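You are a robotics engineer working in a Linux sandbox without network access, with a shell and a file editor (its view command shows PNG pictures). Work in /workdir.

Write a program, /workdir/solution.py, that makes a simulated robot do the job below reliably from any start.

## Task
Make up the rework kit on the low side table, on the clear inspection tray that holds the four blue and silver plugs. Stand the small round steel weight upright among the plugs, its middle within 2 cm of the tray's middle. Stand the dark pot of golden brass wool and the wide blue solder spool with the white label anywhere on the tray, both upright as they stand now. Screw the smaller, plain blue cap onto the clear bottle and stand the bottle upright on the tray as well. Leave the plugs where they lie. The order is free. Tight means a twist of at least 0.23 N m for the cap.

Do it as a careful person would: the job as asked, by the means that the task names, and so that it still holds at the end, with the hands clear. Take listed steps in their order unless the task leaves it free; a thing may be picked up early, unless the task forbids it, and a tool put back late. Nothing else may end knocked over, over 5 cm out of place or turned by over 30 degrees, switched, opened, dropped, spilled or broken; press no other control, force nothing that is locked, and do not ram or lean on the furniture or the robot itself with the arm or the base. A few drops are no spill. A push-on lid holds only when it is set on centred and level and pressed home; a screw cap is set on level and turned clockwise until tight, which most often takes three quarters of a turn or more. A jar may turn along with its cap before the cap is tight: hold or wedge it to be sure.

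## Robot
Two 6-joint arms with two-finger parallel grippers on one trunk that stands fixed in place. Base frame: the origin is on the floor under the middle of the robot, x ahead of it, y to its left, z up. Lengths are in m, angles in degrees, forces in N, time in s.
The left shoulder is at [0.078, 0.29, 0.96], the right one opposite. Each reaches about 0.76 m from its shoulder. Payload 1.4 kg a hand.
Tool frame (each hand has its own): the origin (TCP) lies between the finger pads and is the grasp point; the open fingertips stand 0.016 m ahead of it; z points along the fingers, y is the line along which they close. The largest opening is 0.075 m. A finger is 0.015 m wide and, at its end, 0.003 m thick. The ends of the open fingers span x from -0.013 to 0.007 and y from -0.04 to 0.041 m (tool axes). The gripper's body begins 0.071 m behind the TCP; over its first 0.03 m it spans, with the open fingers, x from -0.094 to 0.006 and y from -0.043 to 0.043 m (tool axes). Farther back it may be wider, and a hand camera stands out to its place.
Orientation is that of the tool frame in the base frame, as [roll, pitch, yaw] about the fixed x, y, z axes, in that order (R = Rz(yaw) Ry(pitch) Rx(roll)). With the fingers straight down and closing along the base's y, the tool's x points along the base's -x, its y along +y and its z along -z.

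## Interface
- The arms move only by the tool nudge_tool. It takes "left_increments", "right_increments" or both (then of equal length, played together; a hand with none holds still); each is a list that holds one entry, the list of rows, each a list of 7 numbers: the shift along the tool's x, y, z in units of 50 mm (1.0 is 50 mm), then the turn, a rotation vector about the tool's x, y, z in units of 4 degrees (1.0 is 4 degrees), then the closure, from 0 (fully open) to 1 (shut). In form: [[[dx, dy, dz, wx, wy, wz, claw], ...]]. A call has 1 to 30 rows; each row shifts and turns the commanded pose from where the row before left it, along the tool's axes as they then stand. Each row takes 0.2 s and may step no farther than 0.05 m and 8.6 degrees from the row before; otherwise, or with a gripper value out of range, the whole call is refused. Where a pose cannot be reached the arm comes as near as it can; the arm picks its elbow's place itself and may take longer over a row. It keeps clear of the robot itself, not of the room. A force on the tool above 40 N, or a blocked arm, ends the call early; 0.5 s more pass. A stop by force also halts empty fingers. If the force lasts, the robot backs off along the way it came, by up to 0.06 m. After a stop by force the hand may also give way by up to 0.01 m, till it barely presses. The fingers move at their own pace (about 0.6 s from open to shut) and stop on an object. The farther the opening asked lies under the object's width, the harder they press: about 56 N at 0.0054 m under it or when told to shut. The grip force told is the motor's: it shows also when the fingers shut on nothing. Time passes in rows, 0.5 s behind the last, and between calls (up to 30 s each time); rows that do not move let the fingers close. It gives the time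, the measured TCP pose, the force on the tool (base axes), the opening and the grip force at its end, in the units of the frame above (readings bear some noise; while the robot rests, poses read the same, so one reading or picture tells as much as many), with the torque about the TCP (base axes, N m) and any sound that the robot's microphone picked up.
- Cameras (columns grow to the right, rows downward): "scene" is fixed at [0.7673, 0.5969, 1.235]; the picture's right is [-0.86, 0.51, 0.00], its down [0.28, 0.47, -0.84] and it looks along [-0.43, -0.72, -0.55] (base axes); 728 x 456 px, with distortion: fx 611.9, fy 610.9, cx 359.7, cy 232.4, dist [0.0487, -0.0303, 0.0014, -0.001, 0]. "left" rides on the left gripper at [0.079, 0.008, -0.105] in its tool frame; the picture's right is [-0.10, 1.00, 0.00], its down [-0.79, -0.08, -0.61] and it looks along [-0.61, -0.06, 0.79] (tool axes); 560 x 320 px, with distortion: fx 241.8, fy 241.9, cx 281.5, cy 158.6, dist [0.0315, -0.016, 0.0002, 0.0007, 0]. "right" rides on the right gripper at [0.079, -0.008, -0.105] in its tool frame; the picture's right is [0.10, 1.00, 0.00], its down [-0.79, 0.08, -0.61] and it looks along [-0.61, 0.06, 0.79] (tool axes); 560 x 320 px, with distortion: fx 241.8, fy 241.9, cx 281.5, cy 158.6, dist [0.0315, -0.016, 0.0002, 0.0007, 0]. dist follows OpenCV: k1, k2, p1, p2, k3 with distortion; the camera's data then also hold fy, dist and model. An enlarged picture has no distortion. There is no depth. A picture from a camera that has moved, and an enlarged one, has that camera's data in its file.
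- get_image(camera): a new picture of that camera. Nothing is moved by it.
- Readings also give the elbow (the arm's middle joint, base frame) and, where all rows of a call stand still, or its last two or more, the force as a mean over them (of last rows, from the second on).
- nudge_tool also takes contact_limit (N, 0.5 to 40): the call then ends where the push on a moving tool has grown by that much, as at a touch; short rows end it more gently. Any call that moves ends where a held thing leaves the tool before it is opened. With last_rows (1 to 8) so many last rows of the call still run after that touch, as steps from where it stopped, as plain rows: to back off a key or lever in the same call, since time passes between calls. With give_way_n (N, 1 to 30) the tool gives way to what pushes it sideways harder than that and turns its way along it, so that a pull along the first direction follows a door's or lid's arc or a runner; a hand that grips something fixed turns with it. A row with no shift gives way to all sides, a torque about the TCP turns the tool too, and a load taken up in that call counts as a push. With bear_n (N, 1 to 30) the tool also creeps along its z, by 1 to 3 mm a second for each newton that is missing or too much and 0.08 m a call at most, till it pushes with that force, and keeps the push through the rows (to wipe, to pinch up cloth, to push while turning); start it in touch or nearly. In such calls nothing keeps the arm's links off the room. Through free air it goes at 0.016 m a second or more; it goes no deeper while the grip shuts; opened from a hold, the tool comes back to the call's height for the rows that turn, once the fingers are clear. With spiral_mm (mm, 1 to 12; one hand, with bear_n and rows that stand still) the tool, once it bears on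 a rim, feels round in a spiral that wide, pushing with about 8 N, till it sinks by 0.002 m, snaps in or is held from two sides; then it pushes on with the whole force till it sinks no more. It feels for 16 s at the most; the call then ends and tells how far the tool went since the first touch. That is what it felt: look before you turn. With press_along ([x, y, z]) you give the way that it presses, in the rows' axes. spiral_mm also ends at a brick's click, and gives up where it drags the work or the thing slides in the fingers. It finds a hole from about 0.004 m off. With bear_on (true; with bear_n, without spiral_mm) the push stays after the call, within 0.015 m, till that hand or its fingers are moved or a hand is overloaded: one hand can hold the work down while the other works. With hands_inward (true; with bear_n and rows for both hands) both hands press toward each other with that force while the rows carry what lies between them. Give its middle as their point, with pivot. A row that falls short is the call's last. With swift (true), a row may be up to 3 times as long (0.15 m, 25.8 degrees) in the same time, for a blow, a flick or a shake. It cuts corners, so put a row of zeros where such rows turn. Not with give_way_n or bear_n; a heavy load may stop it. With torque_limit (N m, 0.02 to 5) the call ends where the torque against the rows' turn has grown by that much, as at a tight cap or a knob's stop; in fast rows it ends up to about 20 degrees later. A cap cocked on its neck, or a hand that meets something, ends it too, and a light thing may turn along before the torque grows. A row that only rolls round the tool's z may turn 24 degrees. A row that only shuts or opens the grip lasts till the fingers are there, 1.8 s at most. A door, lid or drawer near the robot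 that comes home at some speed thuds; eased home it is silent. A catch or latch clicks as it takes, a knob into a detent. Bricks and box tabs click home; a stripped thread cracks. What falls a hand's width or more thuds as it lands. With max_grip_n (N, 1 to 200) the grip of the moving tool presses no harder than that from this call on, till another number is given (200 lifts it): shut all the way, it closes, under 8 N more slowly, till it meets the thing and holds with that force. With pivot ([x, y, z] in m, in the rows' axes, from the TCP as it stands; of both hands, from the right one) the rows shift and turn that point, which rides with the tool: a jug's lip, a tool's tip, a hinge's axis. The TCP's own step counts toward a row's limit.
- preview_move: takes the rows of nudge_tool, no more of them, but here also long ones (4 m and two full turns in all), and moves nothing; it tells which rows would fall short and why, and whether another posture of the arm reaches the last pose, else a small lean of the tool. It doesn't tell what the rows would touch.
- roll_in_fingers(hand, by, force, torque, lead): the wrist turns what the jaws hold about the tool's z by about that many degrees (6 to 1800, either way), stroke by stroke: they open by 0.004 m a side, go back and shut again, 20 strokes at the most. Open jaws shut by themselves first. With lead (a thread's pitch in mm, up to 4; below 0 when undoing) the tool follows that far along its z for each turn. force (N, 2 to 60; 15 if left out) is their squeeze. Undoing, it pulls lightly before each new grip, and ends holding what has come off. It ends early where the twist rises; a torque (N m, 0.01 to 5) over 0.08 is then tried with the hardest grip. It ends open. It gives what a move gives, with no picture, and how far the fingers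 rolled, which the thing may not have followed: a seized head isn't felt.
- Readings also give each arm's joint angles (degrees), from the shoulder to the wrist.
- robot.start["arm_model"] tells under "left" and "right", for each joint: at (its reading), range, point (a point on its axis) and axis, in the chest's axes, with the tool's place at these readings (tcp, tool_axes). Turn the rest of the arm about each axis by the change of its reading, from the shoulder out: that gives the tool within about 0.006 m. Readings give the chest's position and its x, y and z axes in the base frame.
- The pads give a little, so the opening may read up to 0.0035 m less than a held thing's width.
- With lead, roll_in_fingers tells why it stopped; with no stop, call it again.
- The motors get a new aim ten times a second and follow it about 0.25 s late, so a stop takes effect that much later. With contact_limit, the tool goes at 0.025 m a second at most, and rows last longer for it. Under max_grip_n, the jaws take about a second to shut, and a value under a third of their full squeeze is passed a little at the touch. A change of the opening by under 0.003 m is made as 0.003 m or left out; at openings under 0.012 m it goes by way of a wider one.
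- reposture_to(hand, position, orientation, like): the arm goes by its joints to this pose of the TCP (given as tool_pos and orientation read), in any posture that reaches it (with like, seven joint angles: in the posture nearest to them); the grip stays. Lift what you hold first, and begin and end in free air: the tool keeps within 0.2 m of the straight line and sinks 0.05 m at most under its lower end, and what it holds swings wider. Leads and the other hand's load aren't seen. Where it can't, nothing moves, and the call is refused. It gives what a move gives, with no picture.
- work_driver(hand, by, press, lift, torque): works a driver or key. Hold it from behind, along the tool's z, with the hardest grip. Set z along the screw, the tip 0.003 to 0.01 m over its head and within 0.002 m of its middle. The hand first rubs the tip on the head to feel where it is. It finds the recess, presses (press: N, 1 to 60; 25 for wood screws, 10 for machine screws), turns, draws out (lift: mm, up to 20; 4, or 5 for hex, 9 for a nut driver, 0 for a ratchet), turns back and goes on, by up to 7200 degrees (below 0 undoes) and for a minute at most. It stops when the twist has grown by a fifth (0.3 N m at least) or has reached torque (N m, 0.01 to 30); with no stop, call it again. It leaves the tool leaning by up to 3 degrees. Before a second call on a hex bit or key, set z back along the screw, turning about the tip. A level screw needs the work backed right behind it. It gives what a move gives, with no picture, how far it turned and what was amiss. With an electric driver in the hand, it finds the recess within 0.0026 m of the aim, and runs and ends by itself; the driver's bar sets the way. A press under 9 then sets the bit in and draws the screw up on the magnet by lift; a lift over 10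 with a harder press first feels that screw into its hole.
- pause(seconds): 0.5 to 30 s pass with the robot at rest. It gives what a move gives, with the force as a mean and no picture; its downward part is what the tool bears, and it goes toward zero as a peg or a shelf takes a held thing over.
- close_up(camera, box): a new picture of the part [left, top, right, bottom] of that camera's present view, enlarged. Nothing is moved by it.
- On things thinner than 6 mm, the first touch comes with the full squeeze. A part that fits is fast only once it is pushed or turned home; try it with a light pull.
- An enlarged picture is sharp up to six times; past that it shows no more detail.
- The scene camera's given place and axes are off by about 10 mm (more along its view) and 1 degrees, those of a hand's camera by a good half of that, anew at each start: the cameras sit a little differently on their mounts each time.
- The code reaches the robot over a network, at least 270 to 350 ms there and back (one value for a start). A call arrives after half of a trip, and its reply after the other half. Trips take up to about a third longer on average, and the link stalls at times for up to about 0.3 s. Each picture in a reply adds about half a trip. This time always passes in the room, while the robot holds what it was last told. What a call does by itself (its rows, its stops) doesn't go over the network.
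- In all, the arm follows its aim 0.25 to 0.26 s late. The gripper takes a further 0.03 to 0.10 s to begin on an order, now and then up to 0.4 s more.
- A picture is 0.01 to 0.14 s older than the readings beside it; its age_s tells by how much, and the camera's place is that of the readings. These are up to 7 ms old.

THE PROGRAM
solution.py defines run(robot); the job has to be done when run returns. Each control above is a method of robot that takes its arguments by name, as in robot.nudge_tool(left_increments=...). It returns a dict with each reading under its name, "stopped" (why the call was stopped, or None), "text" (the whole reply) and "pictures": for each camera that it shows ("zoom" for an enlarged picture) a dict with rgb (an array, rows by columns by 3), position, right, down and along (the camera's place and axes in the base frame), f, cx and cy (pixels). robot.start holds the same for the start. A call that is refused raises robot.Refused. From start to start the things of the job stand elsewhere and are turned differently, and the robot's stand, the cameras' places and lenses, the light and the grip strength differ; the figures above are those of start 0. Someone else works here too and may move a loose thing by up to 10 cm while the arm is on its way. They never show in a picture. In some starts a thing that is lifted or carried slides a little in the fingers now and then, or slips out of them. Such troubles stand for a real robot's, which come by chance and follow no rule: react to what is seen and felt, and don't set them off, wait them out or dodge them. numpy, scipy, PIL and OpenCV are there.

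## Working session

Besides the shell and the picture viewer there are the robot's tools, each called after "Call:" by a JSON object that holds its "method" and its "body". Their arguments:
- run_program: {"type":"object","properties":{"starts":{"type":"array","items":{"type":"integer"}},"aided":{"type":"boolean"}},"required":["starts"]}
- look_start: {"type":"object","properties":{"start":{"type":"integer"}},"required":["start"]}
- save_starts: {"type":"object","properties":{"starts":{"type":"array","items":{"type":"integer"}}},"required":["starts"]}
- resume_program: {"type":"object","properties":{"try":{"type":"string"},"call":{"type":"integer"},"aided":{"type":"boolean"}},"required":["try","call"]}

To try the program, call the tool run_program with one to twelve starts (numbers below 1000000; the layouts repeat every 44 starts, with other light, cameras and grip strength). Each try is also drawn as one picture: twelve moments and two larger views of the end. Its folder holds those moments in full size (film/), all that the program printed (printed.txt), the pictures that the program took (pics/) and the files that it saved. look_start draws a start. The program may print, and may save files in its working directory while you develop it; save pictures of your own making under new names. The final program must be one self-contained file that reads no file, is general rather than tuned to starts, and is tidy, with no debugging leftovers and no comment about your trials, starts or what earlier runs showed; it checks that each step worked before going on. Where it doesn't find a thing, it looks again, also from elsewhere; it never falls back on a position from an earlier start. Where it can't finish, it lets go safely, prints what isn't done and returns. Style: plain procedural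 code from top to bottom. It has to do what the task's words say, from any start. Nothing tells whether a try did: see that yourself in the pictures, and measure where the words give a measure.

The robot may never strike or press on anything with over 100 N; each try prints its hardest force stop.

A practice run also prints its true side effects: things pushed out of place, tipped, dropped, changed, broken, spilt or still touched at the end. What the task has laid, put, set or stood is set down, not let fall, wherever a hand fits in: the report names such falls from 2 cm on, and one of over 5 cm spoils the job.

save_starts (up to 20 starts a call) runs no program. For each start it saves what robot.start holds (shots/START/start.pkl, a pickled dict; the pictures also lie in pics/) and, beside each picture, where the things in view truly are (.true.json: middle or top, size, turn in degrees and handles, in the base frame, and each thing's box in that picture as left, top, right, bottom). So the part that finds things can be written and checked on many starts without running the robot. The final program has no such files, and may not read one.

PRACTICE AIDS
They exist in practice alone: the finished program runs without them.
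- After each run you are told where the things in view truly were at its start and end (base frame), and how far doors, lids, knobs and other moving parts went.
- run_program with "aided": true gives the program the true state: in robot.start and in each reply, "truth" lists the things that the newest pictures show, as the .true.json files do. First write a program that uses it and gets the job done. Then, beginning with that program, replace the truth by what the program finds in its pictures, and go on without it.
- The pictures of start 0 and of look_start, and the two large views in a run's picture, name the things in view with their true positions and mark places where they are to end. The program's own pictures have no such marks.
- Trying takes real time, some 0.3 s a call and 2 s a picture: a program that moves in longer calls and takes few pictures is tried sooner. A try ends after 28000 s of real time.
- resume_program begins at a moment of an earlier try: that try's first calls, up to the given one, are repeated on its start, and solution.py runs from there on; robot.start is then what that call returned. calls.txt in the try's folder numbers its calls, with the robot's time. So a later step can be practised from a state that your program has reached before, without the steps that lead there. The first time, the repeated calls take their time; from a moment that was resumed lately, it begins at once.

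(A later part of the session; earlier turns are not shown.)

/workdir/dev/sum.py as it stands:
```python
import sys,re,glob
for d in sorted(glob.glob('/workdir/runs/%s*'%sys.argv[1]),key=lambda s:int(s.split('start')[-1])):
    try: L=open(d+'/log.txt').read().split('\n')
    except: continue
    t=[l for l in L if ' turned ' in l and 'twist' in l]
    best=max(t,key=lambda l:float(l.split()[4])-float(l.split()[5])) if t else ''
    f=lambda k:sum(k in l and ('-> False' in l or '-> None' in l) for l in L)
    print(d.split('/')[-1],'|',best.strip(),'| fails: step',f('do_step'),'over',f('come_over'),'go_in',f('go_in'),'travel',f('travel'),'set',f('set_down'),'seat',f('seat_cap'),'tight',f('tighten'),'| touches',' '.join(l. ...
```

Call:
{"method": "run_program", "body": {"starts": [164,200,315,323,208,156,316,303,141,103,130,125], "aided": true}}

```text
start 164: the program ran to its end; ended at 553 s after 274 calls; force stops 0; side effects: none; picture: runs/044_start164/film.png
truly, at the start (base frame, m): test weight middle [0.445, -0.038, 0.682], turned -91.0 degrees; parts tray middle [0.66, -0.169, 0.668], turned 90.0 degrees; brass wool pot middle [0.467, -0.116, 0.678], turned 4.0 degrees; solder spool middle [0.494, -0.202, 0.68], turned -3.0 degrees; brine bottle middle [0.42, -0.297, 0.728], turned 9.0 degrees; cap middle [0.4, -0.169, 0.673], turned 90.0 degrees; data plug middle [0.605, -0.209, 0.674], turned 180.0 degrees; data plug middle [0.605, -0.129, 0.674], turned 180.0 degrees
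truly, at the end (base frame, m): test weight middle [0.663, -0.166, 0.692], turned -145.0 degrees; parts tray middle [0.66, -0.169, 0.668], turned 90.0 degrees; brass wool pot middle [0.61, -0.268, 0.682], turned -39.0 degrees; solder spool middle [0.612, -0.068, 0.684], turned 49.0 degrees; brine bottle middle [0.713, -0.075, 0.732], turned 34.0 degrees; data plug middle [0.605, -0.209, 0.674], turned -180.0 degrees; data plug middle [0.605, -0.129, 0.674], turned -180.0 degrees
truly, parts that move: inspection machine take-up spool turns from 0 (shut) to 360 (open) degrees: 0 at the start, 0 to 0 on the way, 0 at the end
The cap binds at over 0.5 N m after 436 degrees.
The kit is made up.

start 200: the program ran to its end; ended at 255 s after 45 calls; force stops 0; side effects: none; picture: runs/044_start200/film.png
truly, at the start (base frame, m): test weight middle [0.332, -0.103, 0.682], turned -76.0 degrees; parts tray middle [0.621, 0.03, 0.668], turned 135.0 degrees; brass wool pot middle [0.469, -0.049, 0.678], turned -134.0 degrees; solder spool middle [0.525, -0.101, 0.68], turned -135.0 degrees; brine bottle middle [0.51, -0.24, 0.728], turned 168.0 degrees; data plug middle [0.554, 0.019, 0.674], turned -135.0 degrees; cap middle [0.437, -0.154, 0.673], turned 135.0 degrees; data plug middle [0.61, -0.037, 0.674], turned -135.0 degrees; data plug middle [0.631, 0.097, 0.674], turned -135.0 degrees; data plug middle [0.688, 0.04, 0.674], turned -135.0 degrees
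truly, at the end (base frame, m): test weight middle [0.332, -0.103, 0.682], turned -76.0 degrees; parts tray middle [0.621, 0.03, 0.668], turned 135.0 degrees; brass wool pot middle [0.469, -0.049, 0.678], turned -134.0 degrees; solder spool middle [0.525, -0.101, 0.68], turned -135.0 degrees; brine bottle middle [0.51, -0.24, 0.728], turned 168.0 degrees; cap middle [0.437, -0.154, 0.673], turned 135.0 degrees
truly, parts that move: inspection machine take-up spool turns from 0 (shut) to 360 (open) degrees: 0 at the start, 0 to 0 on the way, 0 at the end
The pot is not seen where it was.
The pot could not be found.
Not done: standing the weight among the plugs.
Not done: standing the pot on the tray.
Not done: screwing the cap tight.
Not done: standing the bottle on the tray.

start 315: the program ran to its end; ended at 683 s after 360 calls; force stops 0; side effects: none; picture: runs/044_start315/film.png
truly, at the start (base frame, m): test weight middle [0.39, -0.006, 0.682], turned -170.0 degrees; parts tray middle [0.668, 0.124, 0.668], turned 129.0 degrees; brass wool pot middle [0.466, 0.043, 0.678], turned -70.0 degrees; solder spool middle [0.602, -0.065, 0.68], turned -33.0 degrees; brine bottle middle [0.65, -0.158, 0.728], turned 115.0 degrees; cap middle [0.486, -0.122, 0.673], turned 135.0 degrees; inspection machine take-up spool middle [0.544, 0.091, 1.175], turned to 0.0 degrees (shut 0.0, open 360.0); data plug middle [0.6, 0.12, 0.674], turned -141.0 degrees; data plug middle [0.651, 0.058, 0.674], turned -141.0 degrees; data plug middle [0.686, 0.189, 0.674], turned -141.0 degrees
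truly, at the end (base frame, m): test weight middle [0.668, 0.123, 0.692], turned -133.0 degrees; parts tray middle [0.668, 0.124, 0.668], turned 129.0 degrees; brass wool pot middle [0.648, 0.234, 0.682], turned -58.0 degrees; solder spool middle [0.573, 0.166, 0.684], turned -24.0 degrees; brine bottle middle [0.77, 0.077, 0.732], turned 126.0 degrees; inspection machine take-up spool middle [0.544, 0.091, 1.175], turned to 0.0 degrees (shut 0.0, open 360.0)
truly, parts that move: inspection machine take-up spool turns from 0 (shut) to 360 (open) degrees: 0 at the start, 0 to 0 on the way, 0 at the end
The cap binds at over 0.5 N m after 433 degrees.
The kit is made up.

start 323: the program ran to its end; ended at 592 s after 290 calls; force stops 0; side effects: none; picture: runs/044_start323/film.png
truly, at the start (base frame, m): test weight middle [0.44, 0.031, 0.682], turned -96.0 degrees; parts tray middle [0.66, -0.116, 0.668], turned 90.0 degrees; brass wool pot middle [0.407, -0.041, 0.678], turned 52.0 degrees; solder spool middle [0.5, -0.141, 0.68], turned 180.0 degrees; brine bottle middle [0.393, -0.2, 0.728], turned -60.0 degrees; cap middle [0.4, -0.116, 0.673], turned 90.0 degrees; data plug middle [0.605, -0.156, 0.674], turned -180.0 degrees; data plug middle [0.605, -0.076, 0.674], turned -180.0 degrees
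truly, at the end (base frame, m): test weight middle [0.665, -0.114, 0.692], turned -158.0 degrees; parts tray middle [0.66, -0.116, 0.668], turned 90.0 degrees; brass wool pot middle [0.61, -0.018, 0.682], turned 54.0 degrees; solder spool middle [0.615, -0.205, 0.684], turned -169.0 degrees; brine bottle middle [0.715, -0.022, 0.732], turned -54.0 degrees; data plug middle [0.605, -0.156, 0.674], turned -180.0 degrees; data plug middle [0.605, -0.076, 0.674], turned -180.0 degrees
truly, parts that move: inspection machine take-up spool turns from 0 (shut) to 360 (open) degrees: 0 at the start, 0 to 0 on the way, 0 at the end
The cap binds at over 0.5 N m after 434 degrees.
The kit is made up.

start 208: the program ran to its end; ended at 576 s after 292 calls; force stops 0; side effects: none; picture: runs/044_start208/film.png
truly, at the start (base frame, m): test weight middle [0.445, -0.038, 0.682], turned -91.0 degrees; parts tray middle [0.66, -0.169, 0.668], turned 90.0 degrees; brass wool pot middle [0.467, -0.116, 0.678], turned 4.0 degrees; solder spool middle [0.494, -0.202, 0.68], turned -3.0 degrees; brine bottle middle [0.42, -0.297, 0.728], turned 9.0 degrees; cap middle [0.4, -0.169, 0.673], turned 90.0 degrees
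truly, at the end (base frame, m): test weight middle [0.668, -0.167, 0.692], turned -145.0 degrees; parts tray middle [0.66, -0.169, 0.668], turned 90.0 degrees; brass wool pot middle [0.611, -0.267, 0.682], turned -40.0 degrees; solder spool middle [0.612, -0.07, 0.684], turned 39.0 degrees; brine bottle middle [0.707, -0.067, 0.732], turned 15.0 degrees; data plug middle [0.605, -0.209, 0.674], turned -180.0 degrees; data plug middle [0.605, -0.129, 0.674], turned -180.0 degrees
truly, parts that move: inspection machine take-up spool turns from 0 (shut) to 360 (open) degrees: 0 at the start, 0 to 0 on the way, 0 at the end
#94 STOP stopped in row 10 (right hand): the held thing left the tool; the commanded pose is now the measured one
The spool has slipped out of the right hand.
The cap binds at over 0.5 N m after 436 degrees.
The kit is made up.

start 156: the program ran to its end; ended at 1248 s after 692 calls; force stops 0; side effects: none; picture: runs/044_start156/film.png
truly, at the start (base frame, m): test weight middle [0.332, -0.103, 0.682], turned -76.0 degrees; parts tray middle [0.621, 0.03, 0.668], turned 135.0 degrees; brass wool pot middle [0.469, -0.049, 0.678], turned -134.0 degrees; solder spool middle [0.525, -0.101, 0.68], turned -135.0 degrees; brine bottle middle [0.51, -0.24, 0.728], turned 168.0 degrees; inspection machine take-up spool middle [0.473, 0.233, 1.175], turned to 0.0 degrees (shut 0.0, open 360.0); cap middle [0.437, -0.154, 0.673], turned 135.0 degrees; data plug middle [0.554, 0.019, 0.674], turned -135.0 degrees; data plug middle [0.61, -0.037, 0.674], turned -135.0 degrees; data plug middle [0.631, 0.097, 0.674], turned -135.0 degrees; data plug middle [0.688, 0.04, 0.674], turned -135.0 degrees
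truly, at the end (base frame, m): test weight middle [0.625, 0.027, 0.692], turned -14.0 degrees; parts tray middle [0.621, 0.03, 0.668], turned 135.0 degrees; brass wool pot middle [0.585, 0.143, 0.682], turned -114.0 degrees; solder spool middle [0.648, -0.073, 0.684], turned -140.0 degrees; brine bottle middle [0.519, 0.066, 0.732], turned -171.0 degrees; inspection machine take-up spool middle [0.473, 0.233, 1.175], turned to 0.0 degrees (shut 0.0, open 360.0); cap middle [0.519, 0.066, 0.792], turned 73.0 degrees
truly, parts that move: inspection machine take-up spool turns from 0 (shut) to 360 (open) degrees: 0 at the start, 0 to 0 on the way, 0 at the end
m; short by 0.011 m and 3.0 degrees)
#485 SHORT right row 1 (row 1: the arm would meet the other arm; short by 0.009 m and 1.0 degrees)
#486 SHORT right row 1 (row 1: the arm would meet the other arm; short by 0.009 m and 4.0 degrees)
#488 SHORT right row 1 (row 1: the arm would meet the other arm; short by 0.01 m and 2.0 degrees)
#490 SHORT right row 1 (row 1: the arm would meet the other arm; short by 0.009 m and 1.0 degrees)
#491 SHORT right row 1 (row 1: the arm would meet the other arm; short by 0.009 m and 4.0 degrees)
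#493 SHORT right row 1 (row 1: the arm would meet the other arm; short by 0.01 m and 2.0 degrees)
#495 SHORT right row 1 (row 1: the arm would meet the other arm; short by 0.01 m and 1.0 degrees)
#496 SHORT right row 1 (row 1: the arm would meet the other arm; short by 0.009 m and 4.0 degrees)
#498 SHORT right row 1 (row 1: the arm would meet the other arm; short by 0.014 m and 2.0 degrees)
#500 SHORT right row 1 (row 1: the arm would meet the other arm; short by 0.01 m and 2.0 degrees)
#501 SHORT right row 1 (row 1: the arm would meet the other arm; short by 0.01 m and 4.0 degrees)
#503 SHORT right row 1 (row 1: the arm would meet the other arm; short by 0.011 m and 3.0 degrees)
#505 SHORT right row 1 (row 1: the arm would meet the other arm; short by 0.01 m and 2.0 degrees)
#509 SHORT right row 1 (row 1: the arm would meet the other arm; short by 0.006 m and 2.0 degrees)
#535 SHORT right row 1 (row 1: the arm would meet the other arm; short by 0.005 m and 1.0 degrees)
#540 SHORT right row 1 (row 1: the arm would meet the other arm; short by 0.004 m and 2.0 degrees)
#541 SHORT right row 1 (row 1: the arm can't take that pose from this posture; short by 0.0 m and 3.0 degrees)
#542 SHORT right row 1 (row 1: the arm would meet the other arm; short by 0.003 m and 0.0 degrees)
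#552 SHORT right row 1 (row 1: the arm would meet the other arm; short by 0.004 m and 1.0 degrees)
#556 SHORT right row 1 (row 1: the arm would meet the other arm; short by 0.004 m and 2.0 degrees)
#562 SHORT right row 2 (row 2: the arm would meet the other arm; short by 0.004 m and 2.0 degrees)
#588 SHORT right row 1 (row 1: the arm would meet the other arm; short by 0.003 m and 0.0 degrees)
#592 SHORT right row 1 (row 1: the arm would meet the other arm; short by 0.003 m and 2.0 degrees)
The cap binds at over 0.5 N m after 452 degrees.
#685 SHORT right row 1 (row 1: the arm can't take that pose from this posture; short by 0.0 m and 3.0 degrees)
The kit is made up.

start 316: the program ran to its end; ended at 589 s after 304 calls; force stops 0; side effects: none; picture: runs/044_start316/film.png
truly, at the start (base frame, m): test weight middle [0.447, 0.186, 0.682], turned 30.0 degrees; parts tray middle [0.629, 0.014, 0.668], turned 100.0 degrees; brass wool pot middle [0.351, 0.113, 0.678], turned 67.0 degrees; solder spool middle [0.45, 0.005, 0.68], turned 180.0 degrees; brine bottle middle [0.383, -0.089, 0.728], turned -12.0 degrees; cap middle [0.35, 0.03, 0.673], turned 90.0 degrees; data plug middle [0.582, -0.035, 0.674], turned -170.0 degrees; inspection machine take-up spool middle [0.649, 0.08, 1.175], turned to 0.0 degrees (shut 0.0, open 360.0); data plug middle [0.568, 0.044, 0.674], turned -170.0 degrees
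truly, at the end (base frame, m): test weight middle [0.631, 0.012, 0.692], turned 19.0 degrees; parts tray middle [0.629, 0.014, 0.668], turned 100.0 degrees; brass wool pot middle [0.562, 0.101, 0.682], turned 56.0 degrees; solder spool middle [0.595, -0.093, 0.684], turned -179.0 degrees; brine bottle middle [0.668, 0.12, 0.732], turned 18.0 degrees
truly, parts that move: inspection machine take-up spool turns from 0 (shut) to 360 (open) degrees: 0 at the start, 0 to 0 on the way, 0 at the end
The cap binds at over 0.5 N m after 437 degrees.
#259 STOP stopped in row 4 (left hand): the held thing left the tool; the commanded pose is now the measured one
The capped bottle has slipped out of the left hand.
The kit is made up.

start 303: the program ran to its end; ended at 927 s after 467 calls; force stops 0; side effects: none; picture: runs/044_start303/film.png
truly, at the start (base frame, m): test weight middle [0.472, 0.131, 0.682], turned -155.0 degrees; parts tray middle [0.687, -0.03, 0.668], turned 90.0 degrees; brass wool pot middle [0.525, 0.041, 0.678], turned -1.0 degrees; solder spool middle [0.528, -0.093, 0.68], turned 88.0 degrees; brine bottle middle [0.51, -0.179, 0.728], turned 174.0 degrees; cap middle [0.427, -0.03, 0.673], turned 90.0 degrees; data plug middle [0.632, -0.07, 0.674], turned 180.0 degrees
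truly, at the end (base frame, m): test weight middle [0.692, -0.029, 0.692], turned 151.0 degrees; parts tray middle [0.687, -0.03, 0.668], turned 90.0 degrees; brass wool pot middle [0.639, 0.079, 0.682], turned -10.0 degrees; solder spool middle [0.64, -0.129, 0.684], turned 91.0 degrees; brine bottle middle [0.744, 0.065, 0.732], turned -97.0 degrees
truly, parts that move: inspection machine take-up spool turns from 0 (shut) to 360 (open) degrees: 0 at the start, 0 to 0 on the way, 0 at the end
The weight has moved.
#68 STOP stopped in row 9 (left hand): the held thing left the tool; the commanded pose is now the measured one
The pot has slipped out of the left hand.
#127 STOP stopped in row 8 (right hand): the held thing left the tool; the commanded pose is now the measured one
The spool has slipped out of the right hand.
The cap binds at over 0.5 N m after 444 degrees.
The kit is made up.

start 141: the program ran to its end; ended at 580 s after 281 calls; force stops 0; side effects: none; picture: runs/044_start141/film.png
truly, at the start (base frame, m): test weight middle [0.467, 0.072, 0.682], turned -45.0 degrees; parts tray middle [0.677, -0.052, 0.668], turned 85.0 degrees; brass wool pot middle [0.5, -0.023, 0.678], turned -12.0 degrees; solder spool middle [0.466, -0.105, 0.68], turned 180.0 degrees; brine bottle middle [0.321, -0.212, 0.728], turned -96.0 degrees; cap middle [0.366, -0.08, 0.673], turned 90.0 degrees; data plug middle [0.618, -0.087, 0.674], turned 175.0 degrees; inspection machine take-up spool middle [0.599, 0.03, 1.175], turned to 0.0 degrees (shut 0.0, open 360.0); data plug middle [0.626, -0.007, 0.674], turned 175.0 degrees
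truly, at the end (base frame, m): test weight middle [0.681, -0.051, 0.692], turned -71.0 degrees; parts tray middle [0.677, -0.052, 0.668], turned 84.0 degrees; brass wool pot middle [0.621, -0.144, 0.682], turned -5.0 degrees; solder spool middle [0.641, 0.05, 0.684], turned 170.0 degrees; brine bottle middle [0.743, 0.035, 0.732], turned -73.0 degrees
truly, parts that move: inspection machine take-up spool turns from 0 (shut) to 360 (open) degrees: 0 at the start, 0 to 0 on the way, 0 at the end
The cap binds at over 0.5 N m after 436 degrees.
The kit is made up.

start 103: the program ran to its end; ended at 574 s after 288 calls; force stops 0; side effects: none; picture: runs/044_start103/film.png
truly, at the start (base frame, m): test weight middle [0.44, 0.031, 0.682], turned -96.0 degrees; parts tray middle [0.66, -0.116, 0.668], turned 90.0 degrees; brass wool pot middle [0.407, -0.041, 0.678], turned 52.0 degrees; solder spool middle [0.5, -0.141, 0.68], turned 180.0 degrees; brine bottle middle [0.393, -0.2, 0.728], turned -60.0 degrees; cap middle [0.4, -0.116, 0.673], turned 90.0 degrees; data plug middle [0.605, -0.076, 0.674], turned -180.0 degrees; inspection machine take-up spool middle [0.699, 0.13, 1.175], turned to 0.0 degrees (shut 0.0, open 360.0)
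truly, at the end (base frame, m): test weight middle [0.665, -0.113, 0.692], turned -156.0 degrees; parts tray middle [0.66, -0.116, 0.668], turned 90.0 degrees; brass wool pot middle [0.599, -0.212, 0.682], turned -4.0 degrees; solder spool middle [0.612, -0.015, 0.684], turned -92.0 degrees; brine bottle middle [0.701, -0.027, 0.732], turned -53.0 degrees; data plug middle [0.605, -0.156, 0.674], turned 180.0 degrees; data plug middle [0.605, -0.076, 0.674], turned 180.0 degrees
truly, parts that move: inspection machine take-up spool turns from 0 (shut) to 360 (open) degrees: 0 at the start, 0 to 0 on the way, 0 at the end
The cap binds at over 0.5 N m after 436 degrees.
The kit is made up.

start 130: the program ran to its end; ended at 624 s after 338 calls; force stops 0; side effects: none; picture: runs/044_start130/film.png
truly, at the start (base frame, m): test weight middle [0.425, 0.158, 0.682], turned 100.0 degrees; parts tray middle [0.642, -0.017, 0.668], turned 102.0 degrees; brass wool pot middle [0.329, 0.084, 0.678], turned 155.0 degrees; solder spool middle [0.435, -0.079, 0.68], turned -108.0 degrees; brine bottle middle [0.321, -0.136, 0.728], turned -115.0 degrees; cap middle [0.35, -0.009, 0.673], turned 90.0 degrees; data plug middle [0.597, -0.068, 0.674], turned -168.0 degrees; data plug middle [0.58, 0.01, 0.674], turned -168.0 degrees; inspection machine take-up spool middle [0.649, -0.02, 1.175], turned to 0.0 degrees (shut 0.0, open 360.0); data plug middle [0.704, -0.044, 0.674], turned -168.0 degrees; data plug middle [0.687, 0.034, 0.674], turned -168.0 degrees
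truly, at the end (base frame, m): test weight middle [0.646, -0.016, 0.692], turned 100.0 degrees; parts tray middle [0.642, -0.017, 0.668], turned 102.0 degrees; brass wool pot middle [0.67, 0.105, 0.682], turned -175.0 degrees; solder spool middle [0.574, 0.071, 0.684], turned -54.0 degrees; brine bottle middle [0.618, -0.124, 0.732], turned -61.0 degrees
truly, parts that move: inspection machine take-up spool turns from 0 (shut) to 360 (open) degrees: 0 at the start, 0 to 0 on the way, 0 at the end
#22 STOP stopped in row 4 (left hand): the held thing left the tool; the commanded pose is now the measured one
The weight has slipped out of the left hand.
The cap binds at over 0.5 N m after 432 degrees.
#331 SHORT left  row 1 (row 1: the arm can't take that pose from this posture; short by 0.0 m and 4.0 degrees)
The kit is made up.

start 125: the program ran to its end; ended at 703 s after 342 calls; force stops 0; side effects: none; picture: runs/044_start125/film.png
truly, at the start (base frame, m): test weight middle [0.529, 0.052, 0.682], turned 56.0 degrees; parts tray middle [0.674, -0.015, 0.668], turned 91.0 degrees; brass wool pot middle [0.466, 0.172, 0.678], turned 178.0 degrees; solder spool middle [0.448, -0.044, 0.68], turned -176.0 degrees; brine bottle middle [0.349, -0.099, 0.728], turned 136.0 degrees; cap middle [0.359, 0.02, 0.673], turned 90.0 degrees; data plug middle [0.618, 0.024, 0.674], turned -179.0 degrees; data plug middle [0.62, -0.056, 0.674], turned -179.0 degrees; data plug middle [0.728, 0.026, 0.674], turned -179.0 degrees
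truly, at the end (base frame, m): test weight middle [0.678, -0.014, 0.692], turned 112.0 degrees; parts tray middle [0.674, -0.015, 0.668], turned 91.0 degrees; brass wool pot middle [0.63, -0.115, 0.682], turned -161.0 degrees; solder spool middle [0.625, 0.081, 0.684], turned -162.0 degrees; brine bottle middle [0.731, 0.082, 0.732], turned 158.0 degrees
truly, parts that move: inspection machine take-up spool turns from 0 (shut) to 360 (open) degrees: 0 at the start, 0 to 0 on the way, 0 at the end
The cap binds at over 0.5 N m after 434 degrees.
The kit is made up.
```

```bash
cd /workdir && python dev/sum.py 044; cut -c1-200 runs/044_start200/log.txt | head -50; cat runs/044_start200/scores.txt | head -24
```

```text
044_start103 | #231   turned 434 twist 0.99 -0.82 False | fails: step 0 over 0 go_in 0 travel 0 set 0 seat 0 tight 0 | touches -0.5 -0.8 0.1 -4.9 -5.4 | short 0 stop 0
044_start125 | #292   turned 432 twist 0.96 -0.84 False | fails: step 0 over 0 go_in 0 travel 0 set 0 seat 0 tight 0 | touches -0.7 0.8 1.2 -0.0 8.9 -5.5 -0.4 | short 0 stop 0
044_start130 | #281   turned 416 twist 0.90 -0.74 False | fails: step 1 over 0 go_in 0 travel 0 set 0 seat 0 tight 0 | touches -2.0 -1.6 1.1 -5.0 -4.6 | short 1 stop 1
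044_start141 | #231   turned 434 twist 0.98 -0.78 False | fails: step 0 over 0 go_in 0 travel 0 set 0 seat 0 tight 0 | touches -0.6 0.3 -0.3 -5.4 -3.5 | short 0 stop 0
044_start156 | #311   turned 418 twist 0.76 -0.56 False | fails: step 5 over 1 go_in 0 travel 0 set 0 seat 0 tight 2 | touches -0.7 0.4 0.5 0.2 -6.0 -0.3 | short 61 stop 2
044_start164 | #228   turned 434 twist 0.95 -0.77 False | fails: step 0 over 0 go_in 0 travel 0 set 0 seat 0 tight 0 | touches -0.5 -1.9 0.3 -6.0 1.4 | short 0 stop 0
044_start200 |  | fails: step 0 over 0 go_in 0 travel 0 set 0 seat 0 tight 0 | touches  | short 0 stop 0
044_start208 | #246   turned 434 twist 0.90 -0.75 False | fails: step 1 over 0 go_in 0 travel 1 set 1 seat 0 tight 0 | touches -3.0 -1.1 1.7 -4.8 -0.6 | short 0 stop 1
044_start303 | #414   turned 416 twist 0.89 -0.77 False | fails: step 3 over 1 go_in 0 travel 2 set 2 seat 0 tight 0 | touches -1.2 0.3 3.7 0.7 3.1 8.7 -3.3 0.6 | short 0 stop 2
044_start315 | #315   turned 431 twist 0.95 -0.85 False | fails: step 0 over 0 go_in 0 travel 0 set 0 seat 0 tight 0 | touches -2.1 -1.4 0.9 1.9 -4.6 0.3 | short 0 stop 0
044_start316 | #233   turned 434 twist 0.83 -0.70 False | fails: step 1 over 0 go_in 0 travel 1 set 1 seat 0 tight 0 | touches -1.1 6.2 -0.1 2.5 -5.9 -2.8 | short 0 stop 1
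044_start323 | #233   turned 419 twist 0.87 -0.73 False | fails: step 0 over 0 go_in 0 travel 0 set 0 seat 0 tight 0 | touches -2.9 0.5 0.2 -4.5 1.4 | short 0 stop 0
#0 search tray 1 views reach 0.30 -> 0.13 [548. -42. 660.] lean 0 1s
#0 search spool 1 views reach 0.36 -> 0.06 [ 538. -107.  664.] lean 0 1s
#0 search pot 1 views reach 0.36 -> 0.06 [ 601. -320.  660.] lean 0 1s
#0 search cap 1 views reach 0.36 -> 0.39 [ 439. -143.  660.] lean 0 1s
#4-4 search_machine() -> 0.19 [ 511.3 -645.6 1175. ] 10s 
#8-8 search_machine() -> 0.39 [ 460.5  228.8 1175. ] 13s 
#12-12 search_machine() -> 0.33 [ 457.8  229.3 1175. ] 17s 
#12-14 travel(left [224. 343. 910. -61.  28.]) -> True 1s 
#14-15 travel(right [ 224. -344.  910.   28.   28.]) -> True 1s 
#18 search pot 5 views reach 0.12 -> 0.25 [ 601. -326.  660.] lean 0 0s
The pot is not seen where it was.
#18-18 search_machine() -> 2.70 [ 479.7  229.7 1175. ] 20s 
#18 search pot 5 views reach 0.36 -> 0.25 [ 595. -323.  660.] lean 0 2s
#18 search bottle 5 views reach 0.36 -> 1.43 [ 519.  -234.2  660. ] lean 0 3s
#18 search weight 5 views reach 0.36 -> 0.80 [ 342.  -102.2  660. ] lean 0 3s
#21 search pot 3 views reach 0.36 -> 0.25 [ 595. -323.  660.] lean 0 2s
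#21-22 travel(right [ 432. -278.  832.  -15.   30.]) -> True 1s 
#23 search pot 4 views reach 0.36 -> 0.25 [ 595. -323.  660.] lean 0 2s
#23-24 travel(right [ 224. -344.  910.   41.   28.]) -> True 1s 
#24-26 travel(left [ 461. -161.  781.  -49.   45.]) -> True 1s 
#27 search pot 5 views reach 0.36 -> 0.25 [ 595. -323.  660.] lean 0 3s
#27-29 travel(left [224. 343. 910. -66.  28.]) -> True 1s 
#29-30 travel(right [ 405. -388.  781.  -15.   45.]) -> True 1s 
#31 search pot 5 views reach 0.36 -> 0.25 [ 595. -323.  660.] lean 0 11s
#31-32 travel(right [ 224. -344.  910.   42.   28.]) -> True 1s 
#32-34 travel(left [ 516. -119.  808.  -43.   45.]) -> True 1s 
#35 search pot 5 views reach 0.36 -> 0.25 [ 595. -323.  660.] lean 0 11s
#35-37 travel(left [224. 343. 910. -66.  28.]) -> True 1s 
#37-38 travel(right [ 462. -225.  871.   10.   15.]) -> True 1s 
#39 search pot 5 views reach 0.36 -> 0.25 [ 595. -323.  660.] lean 0 11s
#39-40 travel(right [ 224. -344.  910.   42.   28.]) -> True 1s 
#40-42 travel(left [ 396. -211.  759.  -57.   45.]) -> True 1s 
#43 search pot 5 views reach 0.36 -> 0.25 [ 595. -323.  660.] lean 0 11s
#43-45 travel(left [224. 343. 910. -66.  28.]) -> True 1s 
#18-45 find_lost() -> False 60s 
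#0-45 survey() -> None 137s cap[11  0  1] spo[11  1  3] wei[10  0  0] bot[10  2  0] tra[-67 -75   0]
The pot could not be found.
Not done: standing the weight among the plugs.
Not done: standing the pot on the tray.
Not done: screwing the cap tight.
Not done: standing the bottle on the tray.
3 left +cap:0.87/1.0 +spo:0.85/0.9 -pot:0.04/1.0 +tra:0.52/0.9
4 right +cap:0.82/0.5 +spo:0.87/1.0 -pot:-0.03/1.0 +tra:0.50/0.8
7 left +cap:0.87/1.0 +spo:0.85/0.9 -pot:0.11/0.6 +tra:0.54/0.9
8 right -cap:0.00/0.0 +spo:0.79/0.5 -pot:-0.04/1.0 +tra:0.40/0.4
11 left +cap:0.87/1.0 +spo:0.84/0.9 -pot:0.17/0.8 +tra:0.54/0.9
12 right +cap:0.92/0.7 +spo:0.88/1.0 -pot:-0.07/0.7 +tra:0.47/0.9
16 scene +cap:0.82/1.0 +spo:0.88/1.0 -pot:0.18/0.2 +tra:0.40/0.9
17 left +cap:0.87/1.0 +spo:0.82/0.8 -pot:0.02/0.7 +tra:0.41/0.7
18 right +cap:0.87/1.0 +spo:0.88/0.9 -pot:-0.08/0.5 +tra:0.43/0.7
19 scene +cap:0.84/0.9 +spo:0.88/1.0 +wei:0.56/1.0 +bot:0.88/1.0 +tra:0.43/0.8
20 left +cap:0.86/1.0 +spo:0.82/0.8 +wei:0.47/1.0 +bot:0.37/0.9 +tra:0.45/0.7
21 right +cap:0.88/1.0 +spo:0.87/0.9 +wei:0.64/1.0 +bot:0.57/1.0 +tra:0.51/0.6
23 right +cap:0.45/0.3 +spo:0.92/1.0 -wei:0.00/0.0 +bot:0.57/0.8 +tra:0.38/0.4
27 left +cap:0.69/0.4 +spo:0.75/0.5 -wei:0.00/0.0 +bot:0.47/1.0 -tra:0.18/0.2
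31 right -cap:0.00/0.0 -spo:0.00/0.0 -wei:0.00/0.0 +bot:0.69/1.0 -tra:0.05/0.0
35 left -cap:0.00/0.0 +spo:0.43/0.3 -wei:0.00/0.0 +bot:0.55/0.7 -tra:0.25/0.2
39 right +cap:0.90/0.6 +spo:0.90/1.0 -wei:0.00/0.0 +bot:0.75/1.0 +tra:0.50/0.7
43 left +cap:0.92/0.6 +spo:0.41/0.3 -wei:0.00/0.0 +bot:0.44/0.5 -tra:0.10/0.1
```

View /workdir/shots/200/pics/000_scene.png

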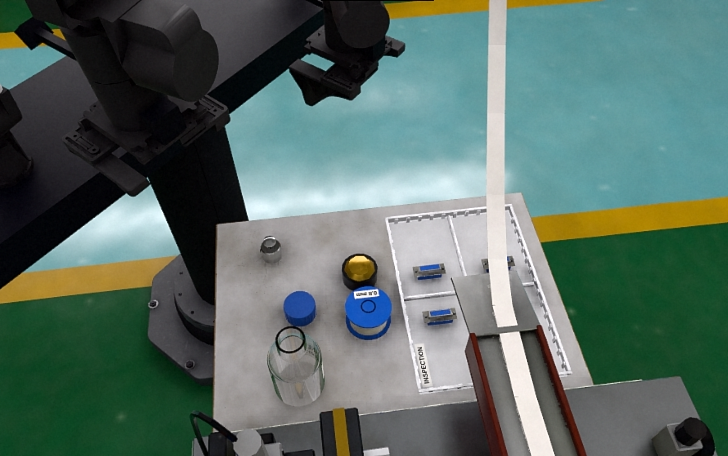

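```bash
cd /workdir && cut -c1-190 runs/044_start156/log.txt | grep -v "find_lost() -> True 0s\|search weight 3" | sed -n '1,14p'; echo ...; cut -c1-170 runs/044_start156/log.txt | grep -v "find_lost() -> True 0s\|search weight 3\|review" | sed -n '/plan_carry(bottle\|plan_carry(cap/,$p' | grep -v "turned .* twist" | head -120
```

```text
#0 search tray 1 views reach 0.30 -> 0.25 [684. 112. 660.] lean 0 0s
#0 search spool 1 views reach 0.36 -> 0.36 [514. -95. 660.] lean 0 1s
#0 search pot 1 views reach 0.36 -> 0.36 [457. -41. 660.] lean 0 1s
#0 search cap 1 views reach 0.36 -> 0.30 [ 427. -146.  660.] lean 0 1s
#4-4 search_machine() -> 1.22 [ 472.2  230.9 1175. ] 9s 
#4-5 travel(left [224. 343. 910. -48.  28.]) -> True 1s 
#5-6 travel(right [ 224. -344.  910.   43.   28.]) -> True 1s 
#9-9 search_machine() -> 1.66 [ 480.3  230.6 1175. ] 14s 
#9 search bottle 5 views reach 0.36 -> 1.31 [ 515.9 -236.3  660. ] lean 0 4s
#9 search weight 5 views reach 0.36 -> 0.86 [ 338.9 -101.3  660. ] lean 0 3s
#0-9 survey() -> None 38s cap[8 3 0] spo[8 3 0] pot[7 3 0] wei[8 3 0] bot[9 4 0] tra[79 79  0]
#9-9 plan_carry(weight) -> left [ 339. -101.  682.  -56.   56.] None 1s 
#10-12 travel(left [320. -74. 734. -56.  56.]) -> True 1s 
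#15 search tray 3 views reach 0.12 -> 0.86 [624.7  33.1 660. ] lean 0 1s
...
#144-144 plan_carry(bottle) -> right [ 518. -234.  791.   34.   15.] None 4s 
#145-146 travel(right [ 509. -240.  844.   34.   15.]) -> True 1s 
#144-149 come_over(right bottle [ 518. -234.  791.   34.   15.]) -> [23.  0.] 1s 
#149-156 go_in(right bottle [  0.   0. 131.  34.  15.]) -> True 0s 
#158 STOP stopped in row 5 (right hand): the held thing left the tool; the commanded pose is now the measured one
The bottle has slipped out of the right hand.
#144-158 take_up(right bottle [ 518. -234.  791.   34.   15.]) -> False 2s 
#144-158 do_step(cap) -> False 23s 
#158-159 travel(right [ 224. -344.  910.   46.   28.]) -> True 1s 
#166 search bottle 3 views reach 0.36 -> 1.05 [ 511.7 -236.4  660. ] lean 0 9s
#163-166 find_lost() -> True 10s 
#166-166 plan_carry(bottle) -> right [ 507. -236.  793.    8.   30.] None 4s 
#167-168 travel(right [ 488. -239.  846.    8.   30.]) -> True 1s 
#166-171 come_over(right bottle [ 507. -236.  793.    8.   30.]) -> [23.  0.] 2s 
#171-177 go_in(right bottle [  0.   0. 131.   8.  30.]) -> True 1s 
#166-179 take_up(right bottle [ 507. -236.  793.    8.   30.]) -> True 2s 
#179-180 travel(right [ 519. -201.  834.   12.   29.]) -> True 2s 
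#192 touch 0.2 8.1 bottle est [ -99.4 -235.3    0.8] true [-104. -235.    1.] F [-0.3, -0.4, 2.0]
#179-194 set_down(right bottle) -> True 5s 
#166-194 do_step(cap) -> True 28s 
#194-195 travel(right [ 224. -344.  910.   44.   28.]) -> True 1s 
#199-199 plan_carry(cap) -> right [ 444. -149.  681.   21.   51.] None 0s 
#200-201 travel(right [ 415. -160.  734.   21.   51.]) -> True 1s 
#199-204 come_over(right cap [ 444. -149.  681.   21.   51.]) -> [23.  0.] 1s 
#204-209 go_in(right cap [ 0.  0. 21. 21. 51.]) -> True 0s 
#199-211 take_up(right cap [ 444. -149.  681.   21.   51.]) -> True 2s 
#211-212 travel(right [ 528. -198.  859.   12.   51.]) -> True 1s 
#227 touch -6.0 0.0 cap est [  6.5   0.2 119.5] true [  0.   0. 121.] F [1.3, -0.6, 2.1]
#211-229 seat_cap(right) -> True 3s 
#199-229 do_step(cap) -> True 6s 
#229-230 travel(right [ 224. -344.  910.   40.   28.]) -> True 1s 
#235-237 travel(left [ 509. -161.  813.  -59.   80.]) -> True 1s 
#240 search spool 3 views reach 0.12 -> 0.31 [654.1 -65.6 664. ] lean 0 0s
#234-240 come_over(left capped bottle [ 530. -194.  744.  -59.   80.]) -> [39.  0.] 1s 
#240-247 go_in(left capped bottle [ -3.   3.  82. -59.  80.]) -> True 0s 
#249-251 travel(right [ 532. -198.  844.  -38.    0.]) -> True 1s 
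#254 search spool 3 views reach 0.12 -> 0.44 [654.2 -65.6 664. ] lean 0 0s
#254 search capped bottle 3 views reach 0.12 -> 0.69 [ 531.8 -198.4  660. ] lean 0 0s
#248-254 come_over(right capped bottle [ 532. -198.  800.  -38.    0.]) -> [28.  0.] 2s 
#254-263 go_in(right capped bottle [  0.   0. 139. -38.   0.]) -> True 0s 
#264-266 turn_stroke(right [ 531. -199.  800.  -38.    0.]) -> 60 False 0s 
#270-272 turn_stroke(right [ 531. -199.  800.  -38.    0.]) -> 60 False 0s 
#276-278 turn_stroke(right [ 531. -199.  800.  -38.    0.]) -> 60 False 0s 
#282-284 turn_stroke(right [ 531. -199.  800.  -38.    0.]) -> 60 False 0s 
#287-289 turn_stroke(right [ 531. -199.  800.  -39.    0.]) -> 60 False 0s 
#292-294 turn_stroke(right [ 531. -199.  800.  -39.    0.]) -> 59 False 0s 
#298-300 turn_stroke(right [ 531. -199.  800.  -38.    0.]) -> 59 False 0s 
#305-311 turn_stroke(right [ 531. -199.  800.  -38.    0.]) -> 19 True 0s 
#313 SHORT right row 1 (row 1: the arm can't take that pose from this posture; short by 0.0 m and 4.0 degrees)
#319-321 travel(right [ 224. -344.  910.   40.   28.]) -> True 1s 
#234-323 tighten() -> False 6s 
#234-323 do_step(cap) -> False 7s 
#323-325 travel(left [224. 343. 910. -45.  28.]) -> True 1s 
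#330-332 travel(left [ 514. -167.  812.  -74.   76.]) -> True 1s 
#335 search spool 3 views reach 0.12 -> 0.33 [654.5 -65.6 664. ] lean 0 0s
#329-335 come_over(left capped bottle [ 525. -204.  734.  -74.   76.]) -> [48.  0.] 2s 
#335-340 go_in(left capped bottle [ -2.   3.  73. -74.  76.]) -> True 0s 
#342-344 travel(right [ 526. -208.  857.  -69.    0.]) -> True 1s 
#347 search spool 3 views reach 0.12 -> 0.45 [654.6 -65.7 664. ] lean 0 0s
#341-347 come_over(right capped bottle [ 526. -208.  799.  -69.    0.]) -> [28.  0.] 2s 
#347-353 go_in(right capped bottle [  0.   0. 139. -69.   0.]) -> True 1s 
#355 SHORT right row 1 (row 1: the arm would meet the other arm; short by 0.004 m and 1.0 degrees)
#354-355 turn_stroke(right [ 523. -209.  799.  -69.    0.]) -> 0 False 0s 
#360 SHORT right row 2 (row 2: the arm would meet the other arm; short by 0.003 m and 1.0 degrees)
#359-360 turn_stroke(right [ 523. -209.  799.  -69.    0.]) -> 1 False 0s 
#362 SHORT right row 2 (row 2: the arm would meet the other arm; short by 0.004 m and 1.0 degrees)
#365 SHORT right row 2 (row 2: the arm would meet the other arm; short by 0.003 m and 1.0 degrees)
#364-365 turn_stroke(right [ 523. -209.  799.  -70.    0.]) -> 1 False 0s 
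#371 SHORT right row 2 (row 2: the arm would meet the other arm; short by 0.006 m and 1.0 degrees)
#370-371 turn_stroke(right [ 523. -209.  799.  -69.    0.]) -> 0 False 0s 
#390 SHORT right row 1 (row 1: the arm would meet the other arm; short by 0.003 m and 2.0 degrees)
#375-390 turn_stroke(right [ 523. -209.  799.  -69.    0.]) -> 1 False 0s 
#397 SHORT right row 1 (row 1: the arm would meet the other arm; short by 0.007 m and 2.0 degrees)
#395-397 turn_stroke(right [ 523. -209.  799.  -69.    0.]) -> 0 False 0s 
#399 SHORT right row 1 (row 1: the arm would meet the other arm; short by 0.006 m and 0.0 degrees)
#402 SHORT right row 2 (row 2: the arm would meet the other arm; short by 0.01 m and 3.0 degrees)
#401-402 turn_stroke(right [ 523. -209.  799.  -70.    0.]) -> 0 False 0s 
#409 SHORT right row 1 (row 1: the arm would meet the other arm; short by 0.003 m and 2.0 degrees)
#407-409 turn_stroke(right [ 523. -209.  799.  -69.    0.]) -> 0 False 0s 
#411 SHORT right row 1 (row 1: the arm would meet the other arm; short by 0.005 m and 0.0 degrees)
#416 SHORT right row 1 (row 1: the arm would meet the other arm; short by 0.011 m and 2.0 degrees)
#414-416 turn_stroke(right [ 523. -209.  799.  -69.    0.]) -> 1 False 0s 
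#418 SHORT right row 1 (row 1: the arm would meet the other arm; short by 0.007 m and 2.0 degrees)
#422 SHORT right row 1 (row 1: the arm would meet the other arm; short by 0.01 m and 2.0 degrees)
#420-422 turn_stroke(right [ 523. -209.  799.  -70.    0.]) -> 0 False 0s 
#424 SHORT right row 1 (row 1: the arm would meet the other arm; short by 0.005 m and 1.0 degrees)
#428 SHORT right row 1 (row 1: the arm would meet the other arm; short by 0.005 m and 2.0 degrees)
#427-428 turn_stroke(right [ 523. -209.  799.  -69.    0.]) -> 0 False 0s 
#433 SHORT right row 1 (row 1: the arm would meet the other arm; short by 0.004 m and 2.0 degrees)
#431-433 turn_stroke(right [ 523. -209.  799.  -70.    0.]) -> 1 False 0s 
#435 SHORT right row 1 (row 1: the arm would meet the other arm; short by 0.003 m and 1.0 degrees)
#439 SHORT right row 1 (row 1: the arm would meet the other arm; short by 0.004 m and 1.0 degrees)
#438-439 turn_stroke(right [ 523. -209.  799.  -69.    0.]) -> -0 False 0s 
#444 SHORT right row 1 (row 1: the arm would meet the other arm; short by 0.01 m and 2.0 degrees)
#442-444 turn_stroke(right [ 523. -209.  799.  -70.    0.]) -> 2 False 0s 
#446 SHORT right row 1 (row 1: the arm would meet the other arm; short by 0.008 m and 3.0 degrees)
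#450 SHORT right row 1 (row 1: the arm would meet the other arm; short by 0.004 m and 2.0 degrees)
#449-450 turn_stroke(right [ 523. -209.  799.  -69.    0.]) -> -0 False 0s 
#456 SHORT right row 1 (row 1: the arm would meet the other arm; short by 0.004 m and 2.0 degrees)
#454-456 turn_stroke(right [ 523. -209.  799.  -69.    0.]) -> 0 False 0s 
#457 SHORT right row 1 (row 1: the arm can't take that pose from this posture; short by 0.0 m and 3.0 degrees)
#462 SHORT right row 1 (row 1: the arm would meet the other arm; short by 0.003 m and 1.0 degrees)
#461-462 turn_stroke(right [ 523. -209.  799.  -69.    0.]) -> -0 False 0s 
#464 SHORT right row 2 (row 2: the arm would meet the other arm; short by 0.003 m and 0.0 degrees)
#468 SHORT right row 1 (row 1: the arm would meet the other arm; short by 0.008 m and 2.0 degrees)
#466-468 turn_stroke(right [ 523. -209.  799.  -69.    0.]) -> 2 False 0s 
#470 SHORT right row 1 (row 1: the arm would meet the other arm; short by 0.005 m and 3.0 degrees)
#471 SHORT right row 1 (row 1: the arm would meet the other arm; short by 0.004 m and 3.0 degrees)
#473 SHORT right row 1 (row 1: the arm would meet the other arm; short by 0.009 m and 2.0 degrees)
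#472-473 turn_stroke(right [ 523. -209.  799.  -73.    0.]) -> 0 False 0s 
#475 SHORT right row 1 (row 1: the arm would meet the other arm; short by 0.007 m and 1.0 degrees)
#476 SHORT right row 1 (row 1: the arm would meet the other arm; short by 0.007 m and 4.0 degrees)
#478 SHORT right row 1 (row 1: the arm would meet the other arm; short by 0.01 m and 2.0 degrees)
#477-478 turn_stroke(right [ 523. -209.  799.  -73.    0.]) -> 0 False 0s 
#480 SHORT right row 1 (row 1: the arm would meet the other arm; short by 0.008 m and 1.0 degrees)
#481 SHORT right row 1 (row 1: the arm would meet the other arm; short by 0.007 m and 4.0 degrees)
#483 SHORT right row 1 (row 1: the arm would meet the other arm; short by 0.011 m and 3.0 degrees)
#482-483 turn_stroke(right [ 523. -209.  799.  -73.    0.]) -> -0 False 0s 
#485 SHORT right row 1 (row 1: the arm would meet the other arm; short by 0.009 m and 1.0 degrees)
#486 SHORT right row 1 (row 1: the arm would meet the other arm; short by 0.009 m and 4.0 degrees)
```

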